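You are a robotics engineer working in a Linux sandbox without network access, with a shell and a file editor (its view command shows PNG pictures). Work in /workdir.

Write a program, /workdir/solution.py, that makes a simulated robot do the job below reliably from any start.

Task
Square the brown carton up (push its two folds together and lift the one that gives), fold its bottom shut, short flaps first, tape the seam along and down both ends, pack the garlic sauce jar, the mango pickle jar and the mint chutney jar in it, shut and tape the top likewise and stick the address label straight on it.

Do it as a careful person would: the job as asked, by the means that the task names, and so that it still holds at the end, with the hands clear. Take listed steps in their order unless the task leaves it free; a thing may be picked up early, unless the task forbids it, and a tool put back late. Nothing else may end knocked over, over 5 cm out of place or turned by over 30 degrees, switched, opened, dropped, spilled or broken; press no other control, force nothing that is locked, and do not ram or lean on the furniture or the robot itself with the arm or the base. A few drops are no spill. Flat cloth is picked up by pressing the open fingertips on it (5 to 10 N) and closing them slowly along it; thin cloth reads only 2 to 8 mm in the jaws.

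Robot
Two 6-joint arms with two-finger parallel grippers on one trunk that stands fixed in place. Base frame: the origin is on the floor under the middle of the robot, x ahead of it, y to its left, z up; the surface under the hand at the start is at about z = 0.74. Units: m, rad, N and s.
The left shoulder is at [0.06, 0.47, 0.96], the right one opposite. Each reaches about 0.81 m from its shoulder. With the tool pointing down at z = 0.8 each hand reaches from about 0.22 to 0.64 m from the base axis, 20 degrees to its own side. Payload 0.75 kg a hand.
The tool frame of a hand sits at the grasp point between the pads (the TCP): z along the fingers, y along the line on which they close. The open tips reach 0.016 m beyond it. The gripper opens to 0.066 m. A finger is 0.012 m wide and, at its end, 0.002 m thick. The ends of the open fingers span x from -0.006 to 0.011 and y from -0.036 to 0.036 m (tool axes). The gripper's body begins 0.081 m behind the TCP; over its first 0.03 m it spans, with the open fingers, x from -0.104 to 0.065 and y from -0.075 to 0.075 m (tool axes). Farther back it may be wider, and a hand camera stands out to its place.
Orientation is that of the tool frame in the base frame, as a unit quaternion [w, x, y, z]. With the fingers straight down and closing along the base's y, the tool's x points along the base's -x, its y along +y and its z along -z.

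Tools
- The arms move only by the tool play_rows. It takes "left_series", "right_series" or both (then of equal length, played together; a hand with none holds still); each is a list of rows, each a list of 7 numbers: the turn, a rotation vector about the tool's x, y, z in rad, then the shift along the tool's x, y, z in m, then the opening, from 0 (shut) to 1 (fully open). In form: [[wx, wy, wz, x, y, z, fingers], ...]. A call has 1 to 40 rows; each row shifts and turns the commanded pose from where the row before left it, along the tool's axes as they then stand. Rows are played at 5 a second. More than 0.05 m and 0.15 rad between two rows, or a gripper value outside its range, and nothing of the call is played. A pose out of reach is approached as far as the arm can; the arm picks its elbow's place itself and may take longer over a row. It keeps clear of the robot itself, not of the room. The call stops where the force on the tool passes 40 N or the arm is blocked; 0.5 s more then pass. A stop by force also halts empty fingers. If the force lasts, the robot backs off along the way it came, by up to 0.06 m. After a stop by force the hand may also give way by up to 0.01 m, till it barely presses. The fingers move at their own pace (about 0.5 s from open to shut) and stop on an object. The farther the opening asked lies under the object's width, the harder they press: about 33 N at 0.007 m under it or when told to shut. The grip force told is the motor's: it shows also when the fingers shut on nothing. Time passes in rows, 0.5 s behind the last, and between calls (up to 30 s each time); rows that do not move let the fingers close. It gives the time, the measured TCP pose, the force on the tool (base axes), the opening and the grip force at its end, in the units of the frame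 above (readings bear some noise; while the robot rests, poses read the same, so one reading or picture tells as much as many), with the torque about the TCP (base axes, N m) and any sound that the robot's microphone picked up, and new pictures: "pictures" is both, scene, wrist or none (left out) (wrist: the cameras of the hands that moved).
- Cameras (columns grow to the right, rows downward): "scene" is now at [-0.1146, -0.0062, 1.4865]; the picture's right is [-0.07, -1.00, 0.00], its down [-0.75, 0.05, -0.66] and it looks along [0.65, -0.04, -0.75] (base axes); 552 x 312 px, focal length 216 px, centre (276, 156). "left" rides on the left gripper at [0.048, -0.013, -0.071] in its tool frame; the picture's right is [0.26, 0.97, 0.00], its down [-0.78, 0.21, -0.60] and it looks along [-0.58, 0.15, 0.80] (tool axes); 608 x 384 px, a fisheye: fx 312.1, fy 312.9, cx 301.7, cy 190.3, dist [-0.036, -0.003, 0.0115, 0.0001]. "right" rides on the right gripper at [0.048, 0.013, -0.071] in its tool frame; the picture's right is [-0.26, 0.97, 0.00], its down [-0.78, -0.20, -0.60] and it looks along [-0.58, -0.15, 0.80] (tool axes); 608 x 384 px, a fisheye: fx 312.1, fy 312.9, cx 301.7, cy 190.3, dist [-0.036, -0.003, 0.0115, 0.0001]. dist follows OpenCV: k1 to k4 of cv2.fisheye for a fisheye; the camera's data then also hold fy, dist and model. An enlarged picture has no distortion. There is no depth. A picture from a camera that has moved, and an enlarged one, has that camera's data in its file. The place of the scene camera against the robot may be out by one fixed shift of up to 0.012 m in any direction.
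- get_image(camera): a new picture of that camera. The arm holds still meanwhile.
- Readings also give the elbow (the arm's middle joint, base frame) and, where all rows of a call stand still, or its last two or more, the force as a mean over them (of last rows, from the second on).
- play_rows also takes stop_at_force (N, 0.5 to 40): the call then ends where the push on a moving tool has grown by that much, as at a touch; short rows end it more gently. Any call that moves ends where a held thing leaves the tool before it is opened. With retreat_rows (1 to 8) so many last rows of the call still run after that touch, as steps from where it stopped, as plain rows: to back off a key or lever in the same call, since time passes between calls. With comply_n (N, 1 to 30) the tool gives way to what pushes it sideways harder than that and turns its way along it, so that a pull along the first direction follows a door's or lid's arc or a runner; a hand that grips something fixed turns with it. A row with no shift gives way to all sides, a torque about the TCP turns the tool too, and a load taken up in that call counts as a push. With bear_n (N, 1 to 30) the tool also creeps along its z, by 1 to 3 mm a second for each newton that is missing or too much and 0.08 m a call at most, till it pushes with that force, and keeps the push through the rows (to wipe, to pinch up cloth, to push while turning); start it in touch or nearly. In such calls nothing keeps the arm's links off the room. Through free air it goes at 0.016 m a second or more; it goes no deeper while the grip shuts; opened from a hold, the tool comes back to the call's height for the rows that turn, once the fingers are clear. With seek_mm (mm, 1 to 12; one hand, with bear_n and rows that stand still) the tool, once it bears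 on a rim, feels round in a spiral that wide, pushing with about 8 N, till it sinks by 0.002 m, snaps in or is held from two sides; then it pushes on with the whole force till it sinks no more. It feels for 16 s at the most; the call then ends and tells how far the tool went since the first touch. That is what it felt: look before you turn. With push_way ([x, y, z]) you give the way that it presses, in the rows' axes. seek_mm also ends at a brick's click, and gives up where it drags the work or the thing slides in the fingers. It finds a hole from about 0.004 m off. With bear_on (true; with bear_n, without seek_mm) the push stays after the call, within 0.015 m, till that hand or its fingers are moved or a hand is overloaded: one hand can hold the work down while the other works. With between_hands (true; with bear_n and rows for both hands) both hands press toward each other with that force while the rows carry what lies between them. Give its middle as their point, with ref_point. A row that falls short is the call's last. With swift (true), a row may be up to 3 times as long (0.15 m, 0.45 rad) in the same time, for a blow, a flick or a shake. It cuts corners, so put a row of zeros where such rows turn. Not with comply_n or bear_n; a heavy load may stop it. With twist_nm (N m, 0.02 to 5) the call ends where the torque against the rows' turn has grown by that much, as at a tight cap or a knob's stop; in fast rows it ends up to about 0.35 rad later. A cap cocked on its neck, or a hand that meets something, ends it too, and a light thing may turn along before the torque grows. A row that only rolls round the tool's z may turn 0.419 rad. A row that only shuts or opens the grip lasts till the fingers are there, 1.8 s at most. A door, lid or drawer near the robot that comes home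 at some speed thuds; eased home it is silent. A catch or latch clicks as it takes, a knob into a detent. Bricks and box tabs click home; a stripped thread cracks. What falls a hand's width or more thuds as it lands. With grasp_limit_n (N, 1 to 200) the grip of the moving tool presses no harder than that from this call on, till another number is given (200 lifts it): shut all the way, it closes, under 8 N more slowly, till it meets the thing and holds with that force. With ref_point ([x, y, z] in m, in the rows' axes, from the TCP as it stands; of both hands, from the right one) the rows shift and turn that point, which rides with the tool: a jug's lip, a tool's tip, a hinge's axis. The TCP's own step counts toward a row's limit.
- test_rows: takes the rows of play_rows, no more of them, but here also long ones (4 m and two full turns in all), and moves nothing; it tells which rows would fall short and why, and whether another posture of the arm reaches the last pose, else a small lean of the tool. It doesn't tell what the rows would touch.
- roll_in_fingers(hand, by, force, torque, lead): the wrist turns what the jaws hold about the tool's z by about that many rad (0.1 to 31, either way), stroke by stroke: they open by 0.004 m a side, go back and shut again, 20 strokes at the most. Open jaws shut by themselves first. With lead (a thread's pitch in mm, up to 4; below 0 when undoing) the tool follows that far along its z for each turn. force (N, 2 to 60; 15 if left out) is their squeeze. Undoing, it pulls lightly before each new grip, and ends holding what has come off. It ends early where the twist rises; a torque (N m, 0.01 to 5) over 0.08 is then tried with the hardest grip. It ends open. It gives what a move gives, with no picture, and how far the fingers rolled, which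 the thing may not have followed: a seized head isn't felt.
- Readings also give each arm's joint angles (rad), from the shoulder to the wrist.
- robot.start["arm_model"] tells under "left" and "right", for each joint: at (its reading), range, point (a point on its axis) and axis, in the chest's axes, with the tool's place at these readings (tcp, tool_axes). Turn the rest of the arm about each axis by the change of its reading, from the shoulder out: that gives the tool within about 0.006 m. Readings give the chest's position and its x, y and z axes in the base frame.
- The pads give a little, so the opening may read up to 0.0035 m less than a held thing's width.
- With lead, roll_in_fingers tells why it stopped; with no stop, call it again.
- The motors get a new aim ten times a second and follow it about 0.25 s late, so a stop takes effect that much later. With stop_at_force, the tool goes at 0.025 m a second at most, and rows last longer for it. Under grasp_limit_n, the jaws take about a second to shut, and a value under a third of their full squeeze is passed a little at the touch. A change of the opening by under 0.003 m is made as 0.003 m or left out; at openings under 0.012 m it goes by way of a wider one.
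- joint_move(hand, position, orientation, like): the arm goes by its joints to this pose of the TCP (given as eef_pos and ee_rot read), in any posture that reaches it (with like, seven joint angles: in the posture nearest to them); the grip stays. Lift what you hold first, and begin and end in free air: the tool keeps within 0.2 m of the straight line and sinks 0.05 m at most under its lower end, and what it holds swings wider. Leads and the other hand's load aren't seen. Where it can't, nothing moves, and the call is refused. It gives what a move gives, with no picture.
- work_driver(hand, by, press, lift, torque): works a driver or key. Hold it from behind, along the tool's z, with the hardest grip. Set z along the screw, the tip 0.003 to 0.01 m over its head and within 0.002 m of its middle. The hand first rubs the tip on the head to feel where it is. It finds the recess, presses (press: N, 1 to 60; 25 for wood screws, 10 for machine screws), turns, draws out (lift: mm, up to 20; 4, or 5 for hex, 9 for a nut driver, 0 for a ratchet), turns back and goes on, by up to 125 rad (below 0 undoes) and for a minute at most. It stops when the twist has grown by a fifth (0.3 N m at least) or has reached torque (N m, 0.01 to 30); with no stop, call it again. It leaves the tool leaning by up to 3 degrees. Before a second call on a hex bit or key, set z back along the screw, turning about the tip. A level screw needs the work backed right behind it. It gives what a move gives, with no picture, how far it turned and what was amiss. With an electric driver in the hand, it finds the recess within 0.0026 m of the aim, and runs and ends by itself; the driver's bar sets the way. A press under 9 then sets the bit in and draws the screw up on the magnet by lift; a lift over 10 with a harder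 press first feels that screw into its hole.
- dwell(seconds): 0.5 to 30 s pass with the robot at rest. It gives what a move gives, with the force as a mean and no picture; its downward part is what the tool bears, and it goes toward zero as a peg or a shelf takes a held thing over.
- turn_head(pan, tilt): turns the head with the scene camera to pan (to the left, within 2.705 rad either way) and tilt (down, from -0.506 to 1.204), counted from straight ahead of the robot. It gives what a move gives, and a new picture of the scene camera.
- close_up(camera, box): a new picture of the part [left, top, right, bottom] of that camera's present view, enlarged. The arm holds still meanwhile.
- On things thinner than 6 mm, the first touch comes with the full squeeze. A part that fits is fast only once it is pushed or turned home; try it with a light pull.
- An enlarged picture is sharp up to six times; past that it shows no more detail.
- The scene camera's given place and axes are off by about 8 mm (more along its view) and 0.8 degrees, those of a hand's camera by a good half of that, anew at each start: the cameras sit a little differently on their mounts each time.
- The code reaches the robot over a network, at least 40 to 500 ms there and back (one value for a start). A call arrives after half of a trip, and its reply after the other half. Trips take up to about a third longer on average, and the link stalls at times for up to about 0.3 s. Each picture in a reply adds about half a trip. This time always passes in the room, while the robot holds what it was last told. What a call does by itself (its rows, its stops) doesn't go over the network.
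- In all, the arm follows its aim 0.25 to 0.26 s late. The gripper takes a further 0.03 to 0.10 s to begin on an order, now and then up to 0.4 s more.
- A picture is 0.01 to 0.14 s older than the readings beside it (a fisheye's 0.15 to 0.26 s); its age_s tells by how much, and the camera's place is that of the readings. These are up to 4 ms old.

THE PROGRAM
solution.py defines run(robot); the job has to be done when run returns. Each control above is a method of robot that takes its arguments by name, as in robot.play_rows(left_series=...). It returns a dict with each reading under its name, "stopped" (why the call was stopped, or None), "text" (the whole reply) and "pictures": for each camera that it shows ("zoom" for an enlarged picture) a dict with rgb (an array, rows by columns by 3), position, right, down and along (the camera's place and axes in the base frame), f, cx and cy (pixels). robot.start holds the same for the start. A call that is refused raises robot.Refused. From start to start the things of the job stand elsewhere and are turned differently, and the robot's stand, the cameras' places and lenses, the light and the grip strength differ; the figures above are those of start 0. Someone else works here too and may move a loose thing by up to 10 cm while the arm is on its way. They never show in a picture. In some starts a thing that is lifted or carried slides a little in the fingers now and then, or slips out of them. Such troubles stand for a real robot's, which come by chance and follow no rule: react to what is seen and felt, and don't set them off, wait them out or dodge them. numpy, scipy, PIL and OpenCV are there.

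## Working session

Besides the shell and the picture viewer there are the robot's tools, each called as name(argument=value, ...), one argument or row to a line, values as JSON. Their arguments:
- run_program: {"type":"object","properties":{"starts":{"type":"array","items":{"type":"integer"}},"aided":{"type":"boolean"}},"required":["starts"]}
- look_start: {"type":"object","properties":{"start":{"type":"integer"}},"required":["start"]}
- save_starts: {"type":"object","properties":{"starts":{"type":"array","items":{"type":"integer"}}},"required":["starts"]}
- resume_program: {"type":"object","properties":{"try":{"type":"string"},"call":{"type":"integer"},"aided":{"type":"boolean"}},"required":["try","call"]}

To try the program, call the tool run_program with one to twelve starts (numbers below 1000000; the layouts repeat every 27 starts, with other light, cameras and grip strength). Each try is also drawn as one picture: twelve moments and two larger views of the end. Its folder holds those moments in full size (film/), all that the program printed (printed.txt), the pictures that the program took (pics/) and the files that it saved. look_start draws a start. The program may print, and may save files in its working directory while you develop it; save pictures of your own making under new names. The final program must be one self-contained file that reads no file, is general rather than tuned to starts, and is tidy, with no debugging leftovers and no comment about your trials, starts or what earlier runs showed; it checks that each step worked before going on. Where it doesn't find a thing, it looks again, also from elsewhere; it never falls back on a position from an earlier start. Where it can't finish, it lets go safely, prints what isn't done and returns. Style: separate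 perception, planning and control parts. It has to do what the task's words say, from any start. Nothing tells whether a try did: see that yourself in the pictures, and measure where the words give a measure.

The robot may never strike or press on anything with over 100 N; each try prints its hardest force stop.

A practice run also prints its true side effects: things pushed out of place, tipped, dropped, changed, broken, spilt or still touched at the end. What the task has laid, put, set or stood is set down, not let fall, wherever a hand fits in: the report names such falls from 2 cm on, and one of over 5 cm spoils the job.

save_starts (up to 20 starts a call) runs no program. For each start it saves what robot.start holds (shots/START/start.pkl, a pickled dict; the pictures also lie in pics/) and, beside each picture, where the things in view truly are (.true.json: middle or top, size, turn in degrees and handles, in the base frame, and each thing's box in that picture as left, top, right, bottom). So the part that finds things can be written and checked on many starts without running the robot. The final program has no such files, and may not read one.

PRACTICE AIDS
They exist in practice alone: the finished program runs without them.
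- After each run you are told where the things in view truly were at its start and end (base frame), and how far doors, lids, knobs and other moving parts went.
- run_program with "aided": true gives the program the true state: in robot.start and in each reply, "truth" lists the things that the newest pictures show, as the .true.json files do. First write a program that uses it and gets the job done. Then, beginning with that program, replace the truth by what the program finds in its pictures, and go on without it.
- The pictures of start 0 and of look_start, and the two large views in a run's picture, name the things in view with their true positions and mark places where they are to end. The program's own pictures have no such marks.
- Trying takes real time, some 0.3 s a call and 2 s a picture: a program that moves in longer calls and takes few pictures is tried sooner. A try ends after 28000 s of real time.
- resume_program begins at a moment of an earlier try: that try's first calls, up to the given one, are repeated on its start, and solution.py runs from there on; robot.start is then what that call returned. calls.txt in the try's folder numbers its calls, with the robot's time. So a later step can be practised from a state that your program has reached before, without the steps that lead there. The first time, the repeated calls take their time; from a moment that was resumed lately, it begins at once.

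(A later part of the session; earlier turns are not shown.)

```bash
cd /workdir; cat wrap.py; cat tmp/h_pop.py; cat tmp/h_hook.py
```

```text
"""Development wrapper round build/sol.py: logs, saves states (st/CALL.pkl), resumes (cfg.json), records replies for replay."""
import sys,json,pickle,time,os,traceback,functools
sys.path.insert(0,os.environ.get('SOL','/workdir/build'))
import sol
from sol import *
np.set_printoptions(precision=4,suppress=True,linewidth=190)
class G:robot=None;job=None;step=0;depth=0;out=None;save=True
def log(*a):
    r=G.robot;line='%4d %5.0f '%(r.n,r.t)+'  '*G.depth+' '.join(map(str,a))
    if G.out is None:G.out=open('log.txt','a')
    G.out.write(line+'\n');G.out.flush()
class Proxy:
    def __init__(s,robot,n=0):
        s.r=robot;s.start=robot.start;s.Refused=robot.Refused;s.n=n;s.t=0;s.truth={};s.now=[];s.note(robot.start);s.rec=None
        if G.save:s.rec=open('replies.pkl','wb');s.record('start',{},robot.start)
    def record(s,name,kw,r):
        if s.rec:pickle.dump((s.n,name,kw,r if isinstance(r,str) else {**r,'pictures':{k:{a:b for a,b in v.items() if a!='rgb'} for k,v in (r.get('pictures') or {}).items()}}),s.rec);s.rec.flush()
    def note(s,r):
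        s.t=r.get('time_s',s.t)
        if r.get('truth'):s.now=r['truth'];s.truth.update({t['name']:t for t in s.now})
    def __getattr__(s,name):
        def call(**kw):
            s.n+=1
            try:r=getattr(s.r,name)(**kw)
            except s.Refused as e:log('REFUSED',name,str(e)[:200]);s.record(name,kw,str(e));raise
            s.note(r);s.record(name,kw,r)
            if r.get('stopped'):log('STOPPED',r['stopped'][:200])
            h=[x for x in re.findall(r'heard: (.*)',r.get('text','')) if x!='rip']
            if h:log('heard',*h)
            return r
        return call
class Pk(pickle.Pickler):
    def persistent_id(s,o):
        if isinstance(o,Proxy):return 'robot'
        if isinstance(o,np.ndarray) and o.size>50000:return ('a',o.shape)
class Un(pickle.Unpickler):
    def persistent_load(s,p):return G.robot if p=='robot' else np.zeros(p[1],np.uint8)
def save():
    if G.save:
        os.makedirs('st',exist_ok=True)
        with open('st/%d.pkl'%G.robot.n,'wb') as f:Pk(f).dump((G.job,G.step,G.robot.n,G.robot.truth))
def true_carton(truth):
    L={t['name'][13:]:t for t in truth if t['name'].startswith('brown carton') and 'inside' not in t['name']}
    sq=[t['now'] if n!='back wall' else 180-t['now'] for n,t in L.items() if n in('left wall','right wall','back wall')]
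    if not sq:return None
    th=np.radians(sq[0]);e=np.array([np.cos(th),-np.sin(th),0])*0.07
    mid={'':np.array([0,0.0018,0])-e,'front':np.array([0,0.0018,0])-e,'back':e-[0,0.0018,0],'left':np.array([-0.1068,0,0]),'right':np.array([0.1068,0,0])}
    M=[];P=[]
    for n,t in L.items():
        w=n.split()
        if not w or w[1]=='wall':M.append(mid[w[0] if w else '']);P.append(t['centre'])
        else:M.append(mid[w[0]]+Z*0.0505*(1 if w[1]=='top' else -1));P.append(t['pivot'])
    M=np.array(M);P=np.array(P);U,S,V=np.linalg.svd((P-P.mean(0)).T@(M-M.mean(0)));R=U@np.diag([1,1,np.linalg.det(U@V)])@V
    return pose(P.mean(0)-R@M.mean(0),R),sq[0],{''.join(w[0] for w in n.split()[:2]):round(t['now']) for n,t in L.items() if 'flap' in n and abs(t['now'])>1}
def mm(v):return '('+' '.join('%.0f'%(x*1e3) for x in v)+')'
def desc(c):return '%s y%.1f sq%.0f %s up%s lo%s'%(mm(c.middle()),c.yaw(),c.square,'stands' if c.stands() else 'lies',[int(round(a)) for a in c.upper],[int(round(a)) for a in c.lower])
def truth_line():
    t=true_carton(G.robot.now)
    return '' if t is None else '| TRUE %s y%.1f z%s sq%.0f %s'%(mm(t[0][:3,3]),yaw_of(t[0][:3,0]),t[0][:3,2].round(2),t[1],' '.join('%s%d'%kv for kv in sorted(t[2].items())))
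def thing(name):
    t=[t for t in G.robot.now if t['name']==name]
    return '| TRUE %s y%.1f tilt%g'%(mm(t[0]['centre']),t[0]['yaw'],t[0]['tilt']) if t else ''
def short(a):
    if isinstance(a,Way):return '%s:%s:%.2f'%(a.hand[0],re.sub(r'np\.\w+|\s','',str(a.note))[:40] if not isinstance(a.note,(np.ndarray,Tube)) else '',a.merit)
    if isinstance(a,Carton):return desc(a)
    if isinstance(a,Station):return [k for k,v in vars(sol).items() if v is a][0]
    if isinstance(a,np.ndarray):return mm(a[:3,3]) if a.shape==(4,4) else mm(a) if a.shape==(3,) else '.'
    if isinstance(a,(list,tuple)):return '['+' '.join(short(x) for x in a[:4])+']'
    if isinstance(a,(float,np.floating)):return '%.4g'%a
    return str(a) if isinstance(a,(str,int,bool,np.bool_,type(None))) else '.'
def watch(cls,name,after=None,enter=False,saves=False):
    if not hasattr(cls,name):return
    f=getattr(cls,name)
    @functools.wraps(f)
    def g(s,*a,**k):
        if enter:log('>',name,*map(short,a));G.depth+=1
        t0=time.process_time()
        try:r=f(s,*a,**k)
        finally:G.depth-=enter
        dt=time.process_time()-t0
        if after:
            x=after(s,r,*a,**k)
            if x is not None:log(name,x,'[%.0fs]'%dt if dt>3 else '')
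        if saves:save()
        return r
    setattr(cls,name,g)
for n in 'bring carry fold_shorts hook_longs fold_longs take_jar stand_jar take_gun lay_gun peel_label recover give_up start move_gun_aside withdraw'.split():watch(Job,n,enter=True)
watch(Table,'find_carton',lambda s,r,*a,**k:desc(s.carton)+' '+truth_line(),saves=True)
watch(Table,'carton_is_still',lambda s,r:None if r else 'NO '+truth_line())
watch(Table,'find_jar',lambda s,r,name,hand=None:'%s %s %s moved %.1f %s'%(name,hand,mm(s.jars[name]),r*1e3,thing(name)))
watch(Table,'find_gun',lambda s,r,hand=None:'%s %s y%.1f moved %.1f %s'%(hand,mm(s.gun[:3,3]),yaw_of(s.gun[:3,0]),r*1e3,thing('red tape gun')))
watch(Table,'find_label',lambda s,r,hand=None:'%s %s y%.1f moved %.1f %s'%(hand,mm(s.label[:3,3]),yaw_of(s.label[:3,0]),r*1e3,thing('address label')))
watch(Table,'confirm_packed',lambda s,r,name,foot,hand:'%s %s %s'%(name,mm(foot),thing(name)))
watch(Table,'confirm_label',lambda s,r,place:'%s y%.1f %s'%(mm(place[:3,3]),yaw_of(place[:3,0]),thing('address label')))
watch(Station,'place',lambda s,r,*a:short(r))
watch(Calibration,'add',lambda s,r,name,*a:None if r else name+' not found')
watch(Job,'look_round',lambda s,r:'zero L%s R%s looks %d'%(*(np.degrees(s.arms.arm[h].zero).round(1) for h in HANDS),len(s.eyes.calibration.looks)))
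watch(Job,'touch_folds',lambda s,r,tube,sq:'slack %s'%mm(tube.slack))
watch(Job,'lift_fold',lambda s,r,*a:r)
watch(Job,'gun_grip',lambda s,r:'%s beta %.1f gap %.4f'%(mm(r[:3,3]),np.degrees(np.arctan2(r[0,2],-r[2,2])),s.arms.gap('right')))
watch(Job,'roll_tape',lambda s,r,lid,a,b=None:'%s..%s missing %s'%(a,b,[i for i in Lid.CELLS if a<=i<(b or 99) and i not in s.taped]))
watch(Arms,'grasp',lambda s,r,hand,name,*a,**k:'%s %s gap %.4f miss %s'%(hand,name,s.gap(hand),mm(s.miss(hand))))
watch(Arms,'settle',lambda s,r,hand,*a,**k:None if r else '%s FAILED miss %s'%(hand,mm(s.miss(hand))))
watch(Arms,'insist',lambda s,r,*a,**k:{h:round(v,3) for h,v in r.items()})
class Stop(BaseException):pass
_attempt=Job.attempt
def attempt(s,name,step,*a,**k):
    i=G.order=getattr(G,'order',-1)+1
    if i<G.step:return True
    if i>=G.until:raise Stop
    G.step=i;log('==',name);save();ok=_attempt(s,name,step,*a,**k);G.times.append('%d:%.0f'%(i,G.robot.t));return ok
Job.attempt=attempt
def _print(*a):log('PRINT',*a);print('[%d]'%G.robot.n,*a)
sol.print=_print
def run(robot,cfg=None):
    cfg=cfg or json.load(open('/workdir/cfg.json'));G.until=cfg.get('until',99);G.times=[];G.robot=Proxy(robot);print(time.strftime('%H:%M:%S'),end=' ')
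    p=robot.start.get('pictures',{}).get('zoom')
    if p is not None and 'left_eef_pos' not in robot.start or robot.start.get('time_s',0)>0:
        for c in cfg['resumes']:
            d,n=c['at'];d='/workdir/runs/'+d
            with open(d+'/replies.pkl','rb') as f:
                while True:
                    rec=pickle.load(f)
                    if rec[0]==n:break
            if rec[3]['text']==robot.start['text'] and rec[3].get('time_s')==robot.start.get('time_s') and (p is None or np.allclose(rec[3]['pictures']['zoom']['along']+[rec[3]['pictures']['zoom']['f']],p['along']+[p['f']])):cfg={**c,'resume':'%s/st/%d.pkl'%(d,n)};G.until=cfg.get('until',99);break
        else:raise SystemError('no state')
    if cfg.get('hook'):exec(open(cfg['hook']).read(),globals())
    try:
        if cfg.get('resume'):
            G.job,G.step,G.robot.n,G.robot.truth=Un(open(cfg['resume'],'rb')).load();G.step=cfg.get('step',G.step)
            if cfg.get('first'):exec(cfg['first'],{**globals(),'job':G.job})
        else:G.job=Job(G.robot)
        G.job.run()
    except Stop:log('stop');G.step=G.until;save()
    except Exception:log('CRASH',traceback.format_exc());print('CRASH',traceback.format_exc()[-400:])
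    print('steps',*G.times,'cpu %.0f'%time.process_time(),time.strftime('%H:%M:%S'))

def step_log(cls,name,line):
    """log a line after each call of an Arms method"""
    watch(cls,name,lambda s,r,*a,**k:line(s))
def lidline(arms):
    Ti=np.linalg.inv(Lid(G.job.table.carton).T);G.robot.now=arms.reading.get('truth',[])
    return ' '.join('%s e%s F%s g%.0f'%(h[0],mm(Ti[:3,:3]@arms.miss(h)),np.round(arms.reading[h+'_wrist_force']).astype(int),arms.gap(h)*1e3) for h in HANDS)+re.sub(r'z\[.*?\]','',truth_line())
def square_up(s):
    arms,table=s.arms,s.table
    s.bring(SQUARING)
    tube=s.meet_carton(lambda:plan_squaring(table.carton,table.blocks()))[0].note;T0=tube.T.copy()
    arms.move(*tube.beside(0.02))
    for depth in (0.005,0.009,0.013):
        arms.move(*tube.beside(-depth),speed=0.04)
        if min(arms.miss(h)[2] for h in HANDS)>0.0025:break
    left,right=(arms.spot(h,tube.TIPS[h])[2]-TABLE for h in HANDS);log('felt',left*1e3,right*1e3)
    def sq():
        t=[t['now'] if 'back' not in t['name'] else 180-t['now'] for t in arms.reading['truth'] if t['name'].endswith('wall')];return t[0] if t else -1
    def tz(h):return (arms.spot(h,tube.TIPS[h])[2]-TABLE)*1e3
    trials=[(l,z,dz) for l,z in((12,-2),(24,-2),(24,3)) for dz in(1.5,-1.5,-3,0)]
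    rng=np.random.default_rng(int(abs(T0[0,3])*1e6));rng.shuffle(trials)
    for slant,lz,dz in trials:
        tube.T=T0;tube.slack=np.zeros(3);lp=lambda x:tube.left([x,0,left+lz*1e-3],slant)
        fold=HINGE_LONG*X+tube.right_fold(2)+(right+dz*1e-3)*Z
        arms.move(lp(-0.016),tube.right(fold+0.016*X+0.01*Z),speed=0.1)
        arms.move(right=tube.right(fold+0.01*X),speed=0.03)
        arms.settle('right',along=Z,within=0.0008);arms.rest('right')
        if lz>0:arms.settle('left',along=Z,within=0.0008)
        arms.move(left=lp(0.02),speed=0.03);arms.rest('left');z=tz('left')-left*1e3,tz('right')-right*1e3
        tube.align(*(arms.spot(h,tube.TIPS[h]) for h in HANDS),2);seq=[];l0=arms.spot('left',tube.TIPS['left'])
        for a,squeeze in tube.LIFT[1:6]:
            arms.move(right=tube.hands(a,0,squeeze)[1],speed=0.03);seq.append(sq())
            if seq[-1]>4:break
        log('TRIAL',slant,lz,dz,'z %.1f %.1f'%z,seq,'left moved',mm((arms.spot('left',tube.TIPS['left'])-l0)@T0[:3,:3]))
        arms.move(right=tube.hands(3,0,0.0)[1],speed=0.05)
        if sq()>4:log('rest',sq())
    s.home()
Job.square_up=square_up
step_log(Arms,'follow',lidline)
```

```bash
cd /workdir; cat src/g_job.py
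```

```text
from b_control import *
from f_table import *

# ======================================================================
# Control: moving about the table
# ======================================================================

class Worker:
    """Moves the hands about the table without touching what is known to be on it."""

    def __init__(self, robot):
        self.arms = Arms(robot)
        self.eyes = Eyes(robot, self.arms)
        self.table = Table(self.eyes)

    def balls(self, hand, q=None, opening=0.0):
        arm = self.arms.arm[hand]
        return arm_balls(hand, arm.aim if q is None else q, max(opening, self.arms.gap(hand) / JAW), arm.load)

    def routes(self, goals, grips):
        """Free routes to these joint angles for one arm after the other, in the order given."""
        blocks = self.table.all_blocks() + [TABLE_TOP]
        where, routes = {h: self.arms.arm[h].aim for h in HANDS}, {}
        for h, goal in goals:
            other = self.balls(OTHER[h], where[OTHER[h]], grips[OTHER[h]])

            def gap(q):
                balls = self.balls(h, q, grips[h])
                return min(room_gap(balls, blocks), own_gap(h, balls), ball_gap(balls, other))

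            routes[h], where[h] = find_route(where[h], goal, gap), goal
        return routes

    def go(self, left=None, right=None, grips=None):
        """Bring the arms to these joint angles by free ways, together where that is safe. Fingers that hold something stay shut."""
        goals = [(h, q) for h, q in zip(HANDS, (left, right)) if q is not None]
        grips = {h: arm.opening if arm.holds else (grips or {}).get(h, arm.opening) for h, arm in self.arms.arm.items()}
        try:
            routes = self.routes(goals, grips)
        except Trouble:
            routes = self.routes(goals[::-1], grips)
        swept = [np.vstack([self.balls(h, q, grips[h]) for a, b in zip([self.arms.arm[h].aim] + r, r) for q in between(a, b, 0.2)])
                 for h, r in routes.items()]
        for turn in [routes] if len(routes) == 2 and ball_gap(*swept) > 0.02 else [{h: r} for h, r in routes.items()]:
            self.arms.swing(**turn, grips=grips)

    def away(self, hand):
        return np.abs(self.arms.arm[hand].aim - postures(hand, HOME[hand])[0]).max() > 0.1

    def home(self, *hands):
        self.go(**{h: postures(h, HOME[h])[0] for h in hands or HANDS if self.away(h)})

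    def start(self, *ways):
        """Bring the hands to where these ways begin."""
        self.go(**{way.hand: way.path[0] for way in ways}, grips={way.hand: way.grips[0] for way in ways})
        for way in ways:
            self.arms.settle(way.hand, within=0.002, tries=3)

    def lead(self, ways, first, last=None, speed=0.06):
        """Lead the hands through a stretch of their ways."""
        self.arms.trace(**{way.hand: way.poses[first:last] for way in ways}, speed=speed, grips={way.hand: way.grips[first:last] for way in ways})

    def press(self, hand, T, force):
        """Touch down at a pose and bear on it."""
        self.arms.trace(**{hand: [T] + self.arms.bearing(hand, [T], -force * Z)}, speed=0.045)

    def approach(self, plan, find, hover):
        """Bring a hand along its way to a thing, up to the pose hover(way). It looks again as it goes, since things get moved."""
        way = plan()
        for _ in range(4):
            self.start(way)
            hand, moved = way.hand, find(way.hand)
            way = plan()
            if moved < 0.02 and np.abs(way.path[0] - self.arms.arm[hand].aim).max() < 0.2:
                self.arms.move(**{hand: hover(way)}, speed=0.12)
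                self.arms.settle(hand)
                if find(hand) < 0.007:
                    return way
                self.arms.move(**{hand: way.poses[0]}, speed=0.12)
                way = plan()
        raise Trouble("a thing does not stay where it is seen")

    def meet_carton(self, plan):
        """Bring the hands to the start of the ways that a plan gives. If the carton is moved meanwhile, plan again."""
        table = self.table
        for _ in range(3):
            before, ways = table.carton, plan()
            self.start(*ways)
            if table.carton_is_still():
                return ways
            self.home()
            table.find_carton()
            if alike(before.K, table.carton.K):
                self.start(*ways)
                return ways
        raise Trouble("the carton does not stay where it is seen")

    def withdraw(self, hand):
        """Draw a hand back and up from wherever it is."""
        arms = self.arms
        arms.rest(hand)
        if arms.arm[hand].holds == "carton":
            arms.release(hand, 0.45)
        T = arms.aim(hand)
        for back, up in ((0.02, 0.1), (0.05, 0.08), (0.0, 0.06), (0.03, 0.02)):
            try:
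                return arms.trace(**{hand: [shifted(T, -back * T[:3, 2] + rise * Z) for rise in (0.005, up)]}, speed=0.08)
            except Trouble:
                pass


# ======================================================================
# Control: the job
# ======================================================================

class Job(Worker):
    """The steps of the job. Each goes by what is seen, so it can be taken again after trouble."""

    def __init__(self, robot):
        super().__init__(robot)
        self.gun_place = self.gauge = self.jar_slant = self.label_flip = None
        self.fold_heights = itertools.cycle((0.0, -0.0012, 0.0013))
        self.taped = set()

    def steps(self):
        return [("looking the table over", self.look_round), ("squaring the carton up", self.square_up),
                ("folding the bottom shut", self.fold), ("taping the bottom", self.tape),
                ("turning the carton over", self.turn_over), ("packing the jars", self.pack),
                ("folding the top shut", self.fold), ("taping the top", lambda: self.tape(last=True)),
                ("sticking the label on", self.stick_label)]

    def run(self):
        steps = self.steps()
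        for i, (name, step) in enumerate(steps):
            if not self.attempt(name, step):
                self.give_up()
                return print("Not done: " + ", ".join(name for name, _ in steps[i:]))
        print("The carton is packed, taped and labelled.")

    def attempt(self, name, step, tries=5):
        for turn in range(tries):
            try:
                if turn:
                    self.recover()
                step()
                return True
            except (Trouble, self.arms.robot.Refused) as trouble:
                print(f"Trouble in {name}: {trouble}")
        return False

    def let_go(self):
        """Get clear, and put down what the hands hold where it came from."""
        for hand in HANDS:
            if self.away(hand):
                self.withdraw(hand)
        for hand, name in zip(HANDS, self.arms.held()):
            if name in self.table.jars:
                self.home(OTHER[hand])
                self.stand_jar(hand, self.table.jars[name], self.jar_slant)
            elif name == "tape gun":
                self.lay_gun(self.table.gun)
        self.home()

    def recover(self):
        self.let_go()
        if self.table.carton is not None:
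            self.table.find_all()

    def give_up(self):
        try:
            self.let_go()
            if self.gun_place is not None and apart(self.table.gun, self.gun_place)[0] > 0.03:
                self.take_gun()
                self.lay_gun(self.gun_place)
                self.home()
        except (Trouble, self.arms.robot.Refused) as trouble:
            print(f"Trouble in letting go: {trouble}")

    # ---- looking round

    def look_round(self):
        """Find the things, and from views of the flat carton learn where the cameras and hands truly are."""
        arms, eyes, table = self.arms, self.eyes, self.table
        self.home()
        eyes.open()
        table.survey()
        calibration = eyes.calibration
        calibration.seen_carton = table.carton
        calibration.add("scene", None, table.view_of_carton())
        for hand in HANDS:
            arms.set_zero(hand, np.zeros(6))
            for q in plan_views(hand, calibration.mount(hand), table.carton.middle(), table.all_blocks(), self.balls(OTHER[hand])):
                self.go(**{hand: q})
                arms.dwell(0.5)
                calibration.add(hand, eyes.joints(hand), eyes.look(hand))
            self.home(hand)
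        calibration.drop_strays()
        table.survey()
        if not alike(table.carton.K, calibration.carton().K, 0.4) or min(sum(look[0] == h for look in calibration.looks) for h in HANDS) < 5:
            raise Trouble("the views of the carton do not agree")
        for hand in HANDS:
            arms.set_zero(hand, calibration.zero(hand))
        self.gun_place = table.gun

    # ---- moving the carton

    def bring(self, station):
        """See that the carton is where a kind of work can be done on it."""
        table, least = self.table, 0.75 * station.enough
        for _ in range(4):
            if station.merit(table.carton, table.blocks(), table.edge) > least:
                return
            goal, merit = station.place(table.carton, table.blocks(), table.edge)
            if merit < 0.6 * station.enough and self.move_gun_aside():
                continue
            if merit <= 0:
                raise Trouble("there is no place for the carton where the hands can work on it")
            self.carry(goal)
            least = min(0.05, merit / 2)
        raise Trouble("the carton does not come to its place")

    def carry(self, goal):
        """Bring the carton to a goal: flat, under the fingertips; else by a flap."""
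        arms, table = self.arms, self.table
        way, = self.meet_carton(lambda: [best_way(plan_move(table.carton, goal, table.blocks()), "move the carton")])
        hand, before = way.hand, table.carton
        arms.move(**{hand: shifted(way.poses[1], 0.01 * Z) if before.flat() else way.poses[1]}, speed=0.08)
        if before.flat():
            self.press(hand, way.poses[1], 8.0)
            table.expect(goal, before)
            arms.trace(**{hand: arms.bearing(hand, way.poses[2:-1], -8.0 * Z)}, speed=0.06)
        else:
            arms.grasp(hand, "carton", 0.0012, 0.006)
            table.expect(goal.upright(), before)
            arms.trace(**{hand: [shifted(T, 0.004 * Z) for T in way.poses[1:-1]]}, speed=0.12)
            arms.move(**{hand: way.poses[-2]}, speed=0.05)
            arms.release(hand, way.grips[0])
        arms.move(**{hand: way.poses[-1]}, speed=0.1)
        self.home()
        table.find_carton()

    def turn_over(self):
        """Lay the carton on its side between both hands, then stand it on its shut end."""
        arms, table = self.arms, self.table
        if table.carton.stands() and min(table.carton.lower) < 45:
            goal = plan_turning(table.carton, table.blocks(), table.edge)
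            ways = self.meet_carton(lambda: plan_roll(table.carton.path_to(goal, -90), table.blocks()))
            pushes = np.array([c.K[:3, 0] * 10.0 * (gap == 0) for c, gap in squeeze_steps(table.carton.path_to(goal, -90))])
            table.expect(goal, table.carton)
            arms.trace(*(arms.bearing(way.hand, way.poses, side * pushes)[1:] for way, side in zip(ways, (1, -1))), speed=0.07)
            self.home()
            table.find_carton()
            if table.carton.stands():
                raise Trouble("the carton has not turned")
        self.bring(PACKING)

    # ---- squaring up

    def square_up(self):
        table = self.table
        if table.carton.square < 76:
            if table.carton.flat():
                self.bring(SQUARING)
            tube = self.meet_carton(lambda: plan_squaring(table.carton, table.blocks()))[0].note
            square, outcomes = table.carton.square, tube.outcomes(table.carton)
            table.expect(*outcomes)
            self.touch_folds(tube, square)
            self.bend(tube, self.lift_fold(tube) if square < 25 else (square, 0.0))
            self.home()
            table.find_carton(0.06)
        if table.carton.square < 76:
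            raise Trouble("the carton has not stayed square")

    def touch_folds(self, tube, square):
        """Feel for the table beside both folds. Then hold the right fingertip at its fold's height and slide the carton against it."""
        arms = self.arms
        arms.move(*tube.beside(0.02))
        for depth in (0.005, 0.009, 0.013):
            arms.move(*tube.beside(-depth), speed=0.04)
            if min(arms.miss(h)[2] for h in HANDS) > 0.0025:
                break
        left, right = (arms.spot(h, tube.TIPS[h])[2] - TABLE for h in HANDS)
        fold = HINGE_LONG * X + tube.right_fold(square) + (right + next(self.fold_heights)) * Z
        arms.move(tube.left([-0.012, 0, left - 0.002]), tube.right([HINGE_LONG + HINGE_SHORT + 0.012, 0, fold[2] + 0.012]), speed=0.1)
        arms.move(right=tube.right(fold + 0.01 * X), speed=0.03)
        arms.settle("right", along=Z, within=0.001)
        arms.rest("right")
        arms.move(left=tube.left([0.02, 0, left - 0.002]), speed=0.03)
        arms.rest("left")
        tube.align(*(arms.spot(h, tube.TIPS[h]) for h in HANDS), square)

    def lift_fold(self, tube):
        """Push the folds together and lift the right one till the carton gives. Gives the angle and the squeeze that it took."""
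        arms = self.arms

        def span():
            return np.linalg.norm(np.subtract(*(arms.spot(h, tube.TIPS[h]) for h in HANDS)))

        flat = span()
        for square, squeeze in tube.LIFT:
            arms.move(right=tube.hands(square, 0, squeeze)[1], speed=0.03)
            if square > 18 and span() < flat - 0.007:
                return square, squeeze
        arms.move(right=tube.hands(3, 0, 0.0)[1], speed=0.05)
        raise Trouble("the carton does not give")

    def bend(self, tube, reached):
        """Bend the walls well past square, since they spring back, and ease them off."""
        arms, last = self.arms, np.array([reached[0], 0, reached[1], 0, 0])
        for key in [key for key in tube.BEND if key[0] > reached[0] + 5] + list(tube.EASE):
            arms.follow(*zip(*(tube.hands(*k) for k in np.linspace(last, key, 6)[1:])))
            last = key
            if key == tube.BEND[-1]:
                arms.dwell(15)
        for hands, speed in zip(tube.leave(), (0.04, 0.15)):
            arms.move(*hands, speed=speed)

    # ---- folding

    def fold(self):
        """Fold the upper flaps, the short ones first. The long ones are left ajar over them."""
        table = self.table
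        for _ in range(7):
            upper = table.carton.upper
            shorts, longs = min(upper[LEFT], upper[RIGHT]), min(upper[FAR], upper[NEAR])
            if table.carton.stands() and longs > 33 and shorts > 72:
                self.taped = set()
                return
            if not table.carton.stands() or shorts < 30:
                self.bring(FOLDING)
                self.fold_shorts()
            elif shorts < 72 or longs < 7:
                self.bring(FOLDING)
                self.hook_longs()
            else:
                self.fold_longs()
            self.home()
            table.find_carton()
        raise Trouble("the flaps do not stay down")

    def fold_shorts(self):
        table = self.table
        ways = self.meet_carton(lambda: plan_shorts(table.carton, table.blocks()))
        table.expect(table.carton.but(upper=(0, 55, 0, 55)), table.carton)
        self.lead(ways, 1)

    def hook_longs(self):
        """Hold the short flaps down and start the long ones over them, from both ends at once."""
        arms, table = self.arms, self.table
        ways = self.meet_carton(lambda: plan_hooks(table.carton, table.blocks()))
        table.expect(table.carton.but(upper=(28, 84, 28, 84)), table.carton)
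        self.lead(ways, 1, 2)
        for i, force in enumerate(Lid.HOOK_FORCES, 2):
            poses = {way.hand: arms.bearing(way.hand, way.poses[i:i + 1], -force * Z) for way in ways}
            arms.trace(**poses, speed=0.05, grips={way.hand: way.grips[i:i + 1] for way in ways})
        self.lead(ways, i + 1, speed=0.05)

    def fold_longs(self):
        table = self.table
        if merit_of(lambda: plan_longs(table.carton, table.blocks())) < 0.05:
            self.bring(FOLDING)
        ways = self.meet_carton(lambda: plan_longs(table.carton, table.blocks()))
        table.expect(table.carton.but(upper=AJAR), table.carton)
        self.lead(ways, 1, -1, 0.05)
        self.lead(ways, -1)

    # ---- jars

    def take_jar(self, hand, name, slant):
        arms, table = self.arms, self.table

        def plan():
            return best_way(plan_jar(hand, table.jars[name], slant, table.all_blocks(but=table.jars), table.jar_posts(but=[name])), "the " + name)

        way = self.approach(plan, lambda hand: table.find_jar(name, hand), lambda way: shifted(way.poses[1], 0.035 * Z))
        arms.move(**{hand: way.poses[1]}, speed=0.06)
        arms.grasp(hand, name, 0.034, 0.045, held_balls(jar_grip(slant), JAR_BALLS))
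        self.jar_slant = slant
        arms.move(**{hand: way.poses[0]}, speed=0.1)

    def set_jar(self, way):
        arms, hand = self.arms, way.hand
        self.go(**{hand: way.path[0]})
        arms.trace(**{hand: way.poses[1:-1] + [shifted(way.poses[-1], 0.05 * Z)]}, speed=0.12)
        arms.settle(hand)
        arms.move(**{hand: shifted(way.poses[-1], -0.002 * Z)}, speed=0.04)
        arms.release(hand, way.grips[0])
        arms.trace(**{hand: way.poses[::-1]}, speed=0.12)

    def stand_jar(self, hand, foot, slant):
        table, name = self.table, self.arms.arm[hand].holds
        self.set_jar(best_way(plan_jar(hand, foot, slant, table.all_blocks(but=table.jars), table.jar_posts()), "stand a jar down"))
        table.jars[name] = foot

    def pack(self):
        """Put the jars in with the right hand. Those that are too far for it, the left hand stands nearer first."""
        table = self.table
        while table.jars:
            self.bring(PACKING)
            name = min(table.jars, key=lambda n: np.linalg.norm(table.jars[n] - SHOULDER["right"]))
            slant = plan_packing(table.carton, table.blocks(), len(table.packed))[0].note[0]
            others = table.all_blocks(but=table.jars)
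            if merit_of(lambda: plan_jar("right", table.jars[name], slant, others, table.jar_posts(but=[name]))[:1]) < 0.35:
                relay = plan_relay(table.spots(), slant, table.all_blocks(but=[name, "board"]))
                self.take_jar("left", name, 20)
                self.stand_jar("left", relay, 20)
                self.home()
            self.take_jar("right", name, slant)
            way, = self.meet_carton(lambda: plan_packing(table.carton, table.blocks(), len(table.packed), slant))
            self.set_jar(way)
            table.confirm_packed(name, way.note[1], "right")
            self.home()
            table.find_carton()

    # ---- taping

    def find_gun(self, hand):
        """Find the gun again. If someone has moved it, the place that it belongs in has moved with it."""
        old, moved = self.table.gun, self.table.find_gun(hand)
        if moved > 0.02:
            self.gun_place = pose(self.gun_place[:3, 3] + self.table.gun[:3, 3] - old[:3, 3], self.table.gun[:3, :3] @ old[:3, :3].T @ self.gun_place[:3, :3])
        return moved

    def take_gun(self):
        arms, table = self.arms, self.table
        way = self.approach(lambda: plan_gun(table.gun, GUN_GRIP, table.all_blocks(but=["tape gun"])), self.find_gun, lambda way: way.poses[1])
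        arms.move(right=way.poses[2], speed=0.05)
        arms.grasp("right", "tape gun", 0.019, 0.025, held_balls(GUN_GRIP, GUN_BALLS))
        felt = np.linalg.inv(table.gun) @ arms.pose("right")
        grip = pose([felt[0, 3], GUN_GRIP[1, 3], felt[2, 3]], GUN_GRIP[:3, :3])
        self.gauge = GripGauge(self.eyes.look("right"), self.eyes.calibration.mount("right"), grip)
        arms.arm["right"].burden = (GUN_WEIGHT, apply(np.linalg.inv(grip), [0.02, 0, 0]))
        arms.trace(right=way.poses[1::-1], speed=0.1)

    def gun_grip(self):
        return self.gauge.read(self.eyes.look("right"))

    def lay_gun(self, place):
        arms, table = self.arms, self.table
        way = plan_gun(place, self.gun_grip(), table.all_blocks())
        self.go(right=way.path[0])
        arms.move(right=way.poses[1], speed=0.1)
        arms.move(right=way.poses[2], speed=0.04)
        arms.arm["right"].burden = None
        arms.move(right=way.poses[2])
        arms.release("right", way.grips[0])
        table.gun = place
        arms.trace(right=way.poses[1::-1], speed=0.1)
        table.find_gun("right")

    def move_gun_aside(self):
        """Make room by laying the gun farther off for the time being. False if it is there already."""
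        place = plan_gun_aside(self.gun_place, self.table.blocks(but=["tape gun"]))
        if self.table.gun[1, 3] < place[1, 3] + 0.025:
            return False
        self.take_gun()
        self.lay_gun(place)
        self.home()
        self.table.find_carton()
        return True

    def hold_lid(self, way):
        self.start(way)
        self.press("left", way.poses[1], 20.0)

    def leave_lid(self, way):
        self.arms.trace(left=way.poses[::-1], speed=0.06)
        self.home("left")

    def roll_tape(self, lid, first, last=None):
        """Lead the gun through a stretch of its stroke. Tape that sticks is heard to come off the roll; where it is silent, press harder."""
        arms, grip = self.arms, self.gun_grip()
        (poses, pushes), roller, harder = lid.stroke(grip), apply(np.linalg.inv(grip), ROLLER), 1.0
        for i in range(len(poses))[first:last]:
            harder = harder if pushes[i].any() else 1.0
            for more in (0.0, 0.3, 0.3) if i in lid.CELLS and i not in self.taped else (0.0,):
                arms.heard, harder = [], min(harder + more, 1.9)
                arms.trace(right=arms.bearing("right", poses[i:i + 1], pushes[i] * harder, roller), speed=0.04)
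                if "rip" in arms.heard:
                    self.taped.add(i)
                    break

    def tape(self, last=False):
        """Lay one strip from the right wall over the seam to the left wall."""
        arms, table = self.arms, self.table
        if not self.taped >= set(Lid.CELLS):
            if not self.taped:
                self.bring(TAPING)
            self.take_gun()
            grip, holds = self.gun_grip(), []

            def plan():
                stroke, *holds[:] = plan_taping(table.carton, grip, table.blocks())
                return stroke, holds[0]

            self.meet_carton(plan)
            lid = Lid(table.carton)
            table.expect(table.carton.but(upper=SHUT), table.carton)
            self.hold_lid(holds[0])
            self.roll_tape(lid, 1, lid.FIRST)
            arms.settle("right", 0.01 * lid.T[:3, 0])
            self.roll_tape(lid, lid.FIRST, lid.TACKED)
            self.leave_lid(holds[0])
            self.roll_tape(lid, lid.TACKED, lid.CROSSED)
            self.hold_lid(holds[1])
            self.roll_tape(lid, lid.CROSSED, lid.OVER)
            arms.settle("right", 0.008 * Z)
            self.roll_tape(lid, lid.OVER)
            self.leave_lid(holds[1])
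            self.lay_gun(self.gun_place if last else table.gun)
            self.home()
            table.find_carton()
        if not self.taped >= set(Lid.CELLS):
            raise Trouble("the tape has not stuck all along")
        if last and not alike(table.gun, self.gun_place, 2.5):
            self.take_gun()
            self.lay_gun(self.gun_place)
            self.home()
        table.expect(table.carton.but(upper=SHUT))

    # ---- label

    def peel_label(self):
        arms, table = self.arms, self.table
        way = self.approach(lambda: plan_peel(table.label, table.all_blocks(but=["label"])), table.find_label, lambda way: way.poses[1])
        arms.move(left=way.poses[2], speed=0.04)
        arms.grasp("left", "label", 0.0, 0.002, np.array([[0, 0, z, 0.035] for z in (0.03, 0.07)]))
        for T in way.poses[3:]:
            arms.move(left=T, speed=0.03)
        self.label_flip = way.note[1]

    def stick_label(self):
        """Lay the label on one long flap with the left hand, and press it on with the right."""
        arms, table = self.arms, self.table
        if arms.arm["left"].holds != "label":
            self.peel_label()
        presses = []

        def plan():
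            lay, *presses[:] = plan_label(table.carton, self.label_flip, table.blocks())
            return [lay]

        lay, = self.meet_carton(plan)
        press = presses[0]
        arms.move(left=lay.poses[1])
        arms.settle("left")
        arms.arm["left"].hold(None)
        arms.trace(left=lay.poses[2:5], speed=0.04)
        self.start(press)
        self.press("right", press.poses[1], 8.0)
        arms.trace(right=press.poses[2:4], speed=0.05)
        self.press("right", press.poses[4], 8.0)
        arms.follow(left=[lay.poses[5]] * 3, grips={"left": lay.grips[5]})
        arms.move(left=lay.poses[6], speed=0.03)
        arms.move(left=lay.poses[7], speed=0.08)
        self.home("left")
        arms.trace(right=press.poses[5:7], speed=0.05)
        self.press("right", press.poses[7], 8.0)
        arms.move(right=press.poses[8], speed=0.06)
        self.home()
        table.confirm_label(lay.note)


def run(robot):
    Job(robot).run()
```

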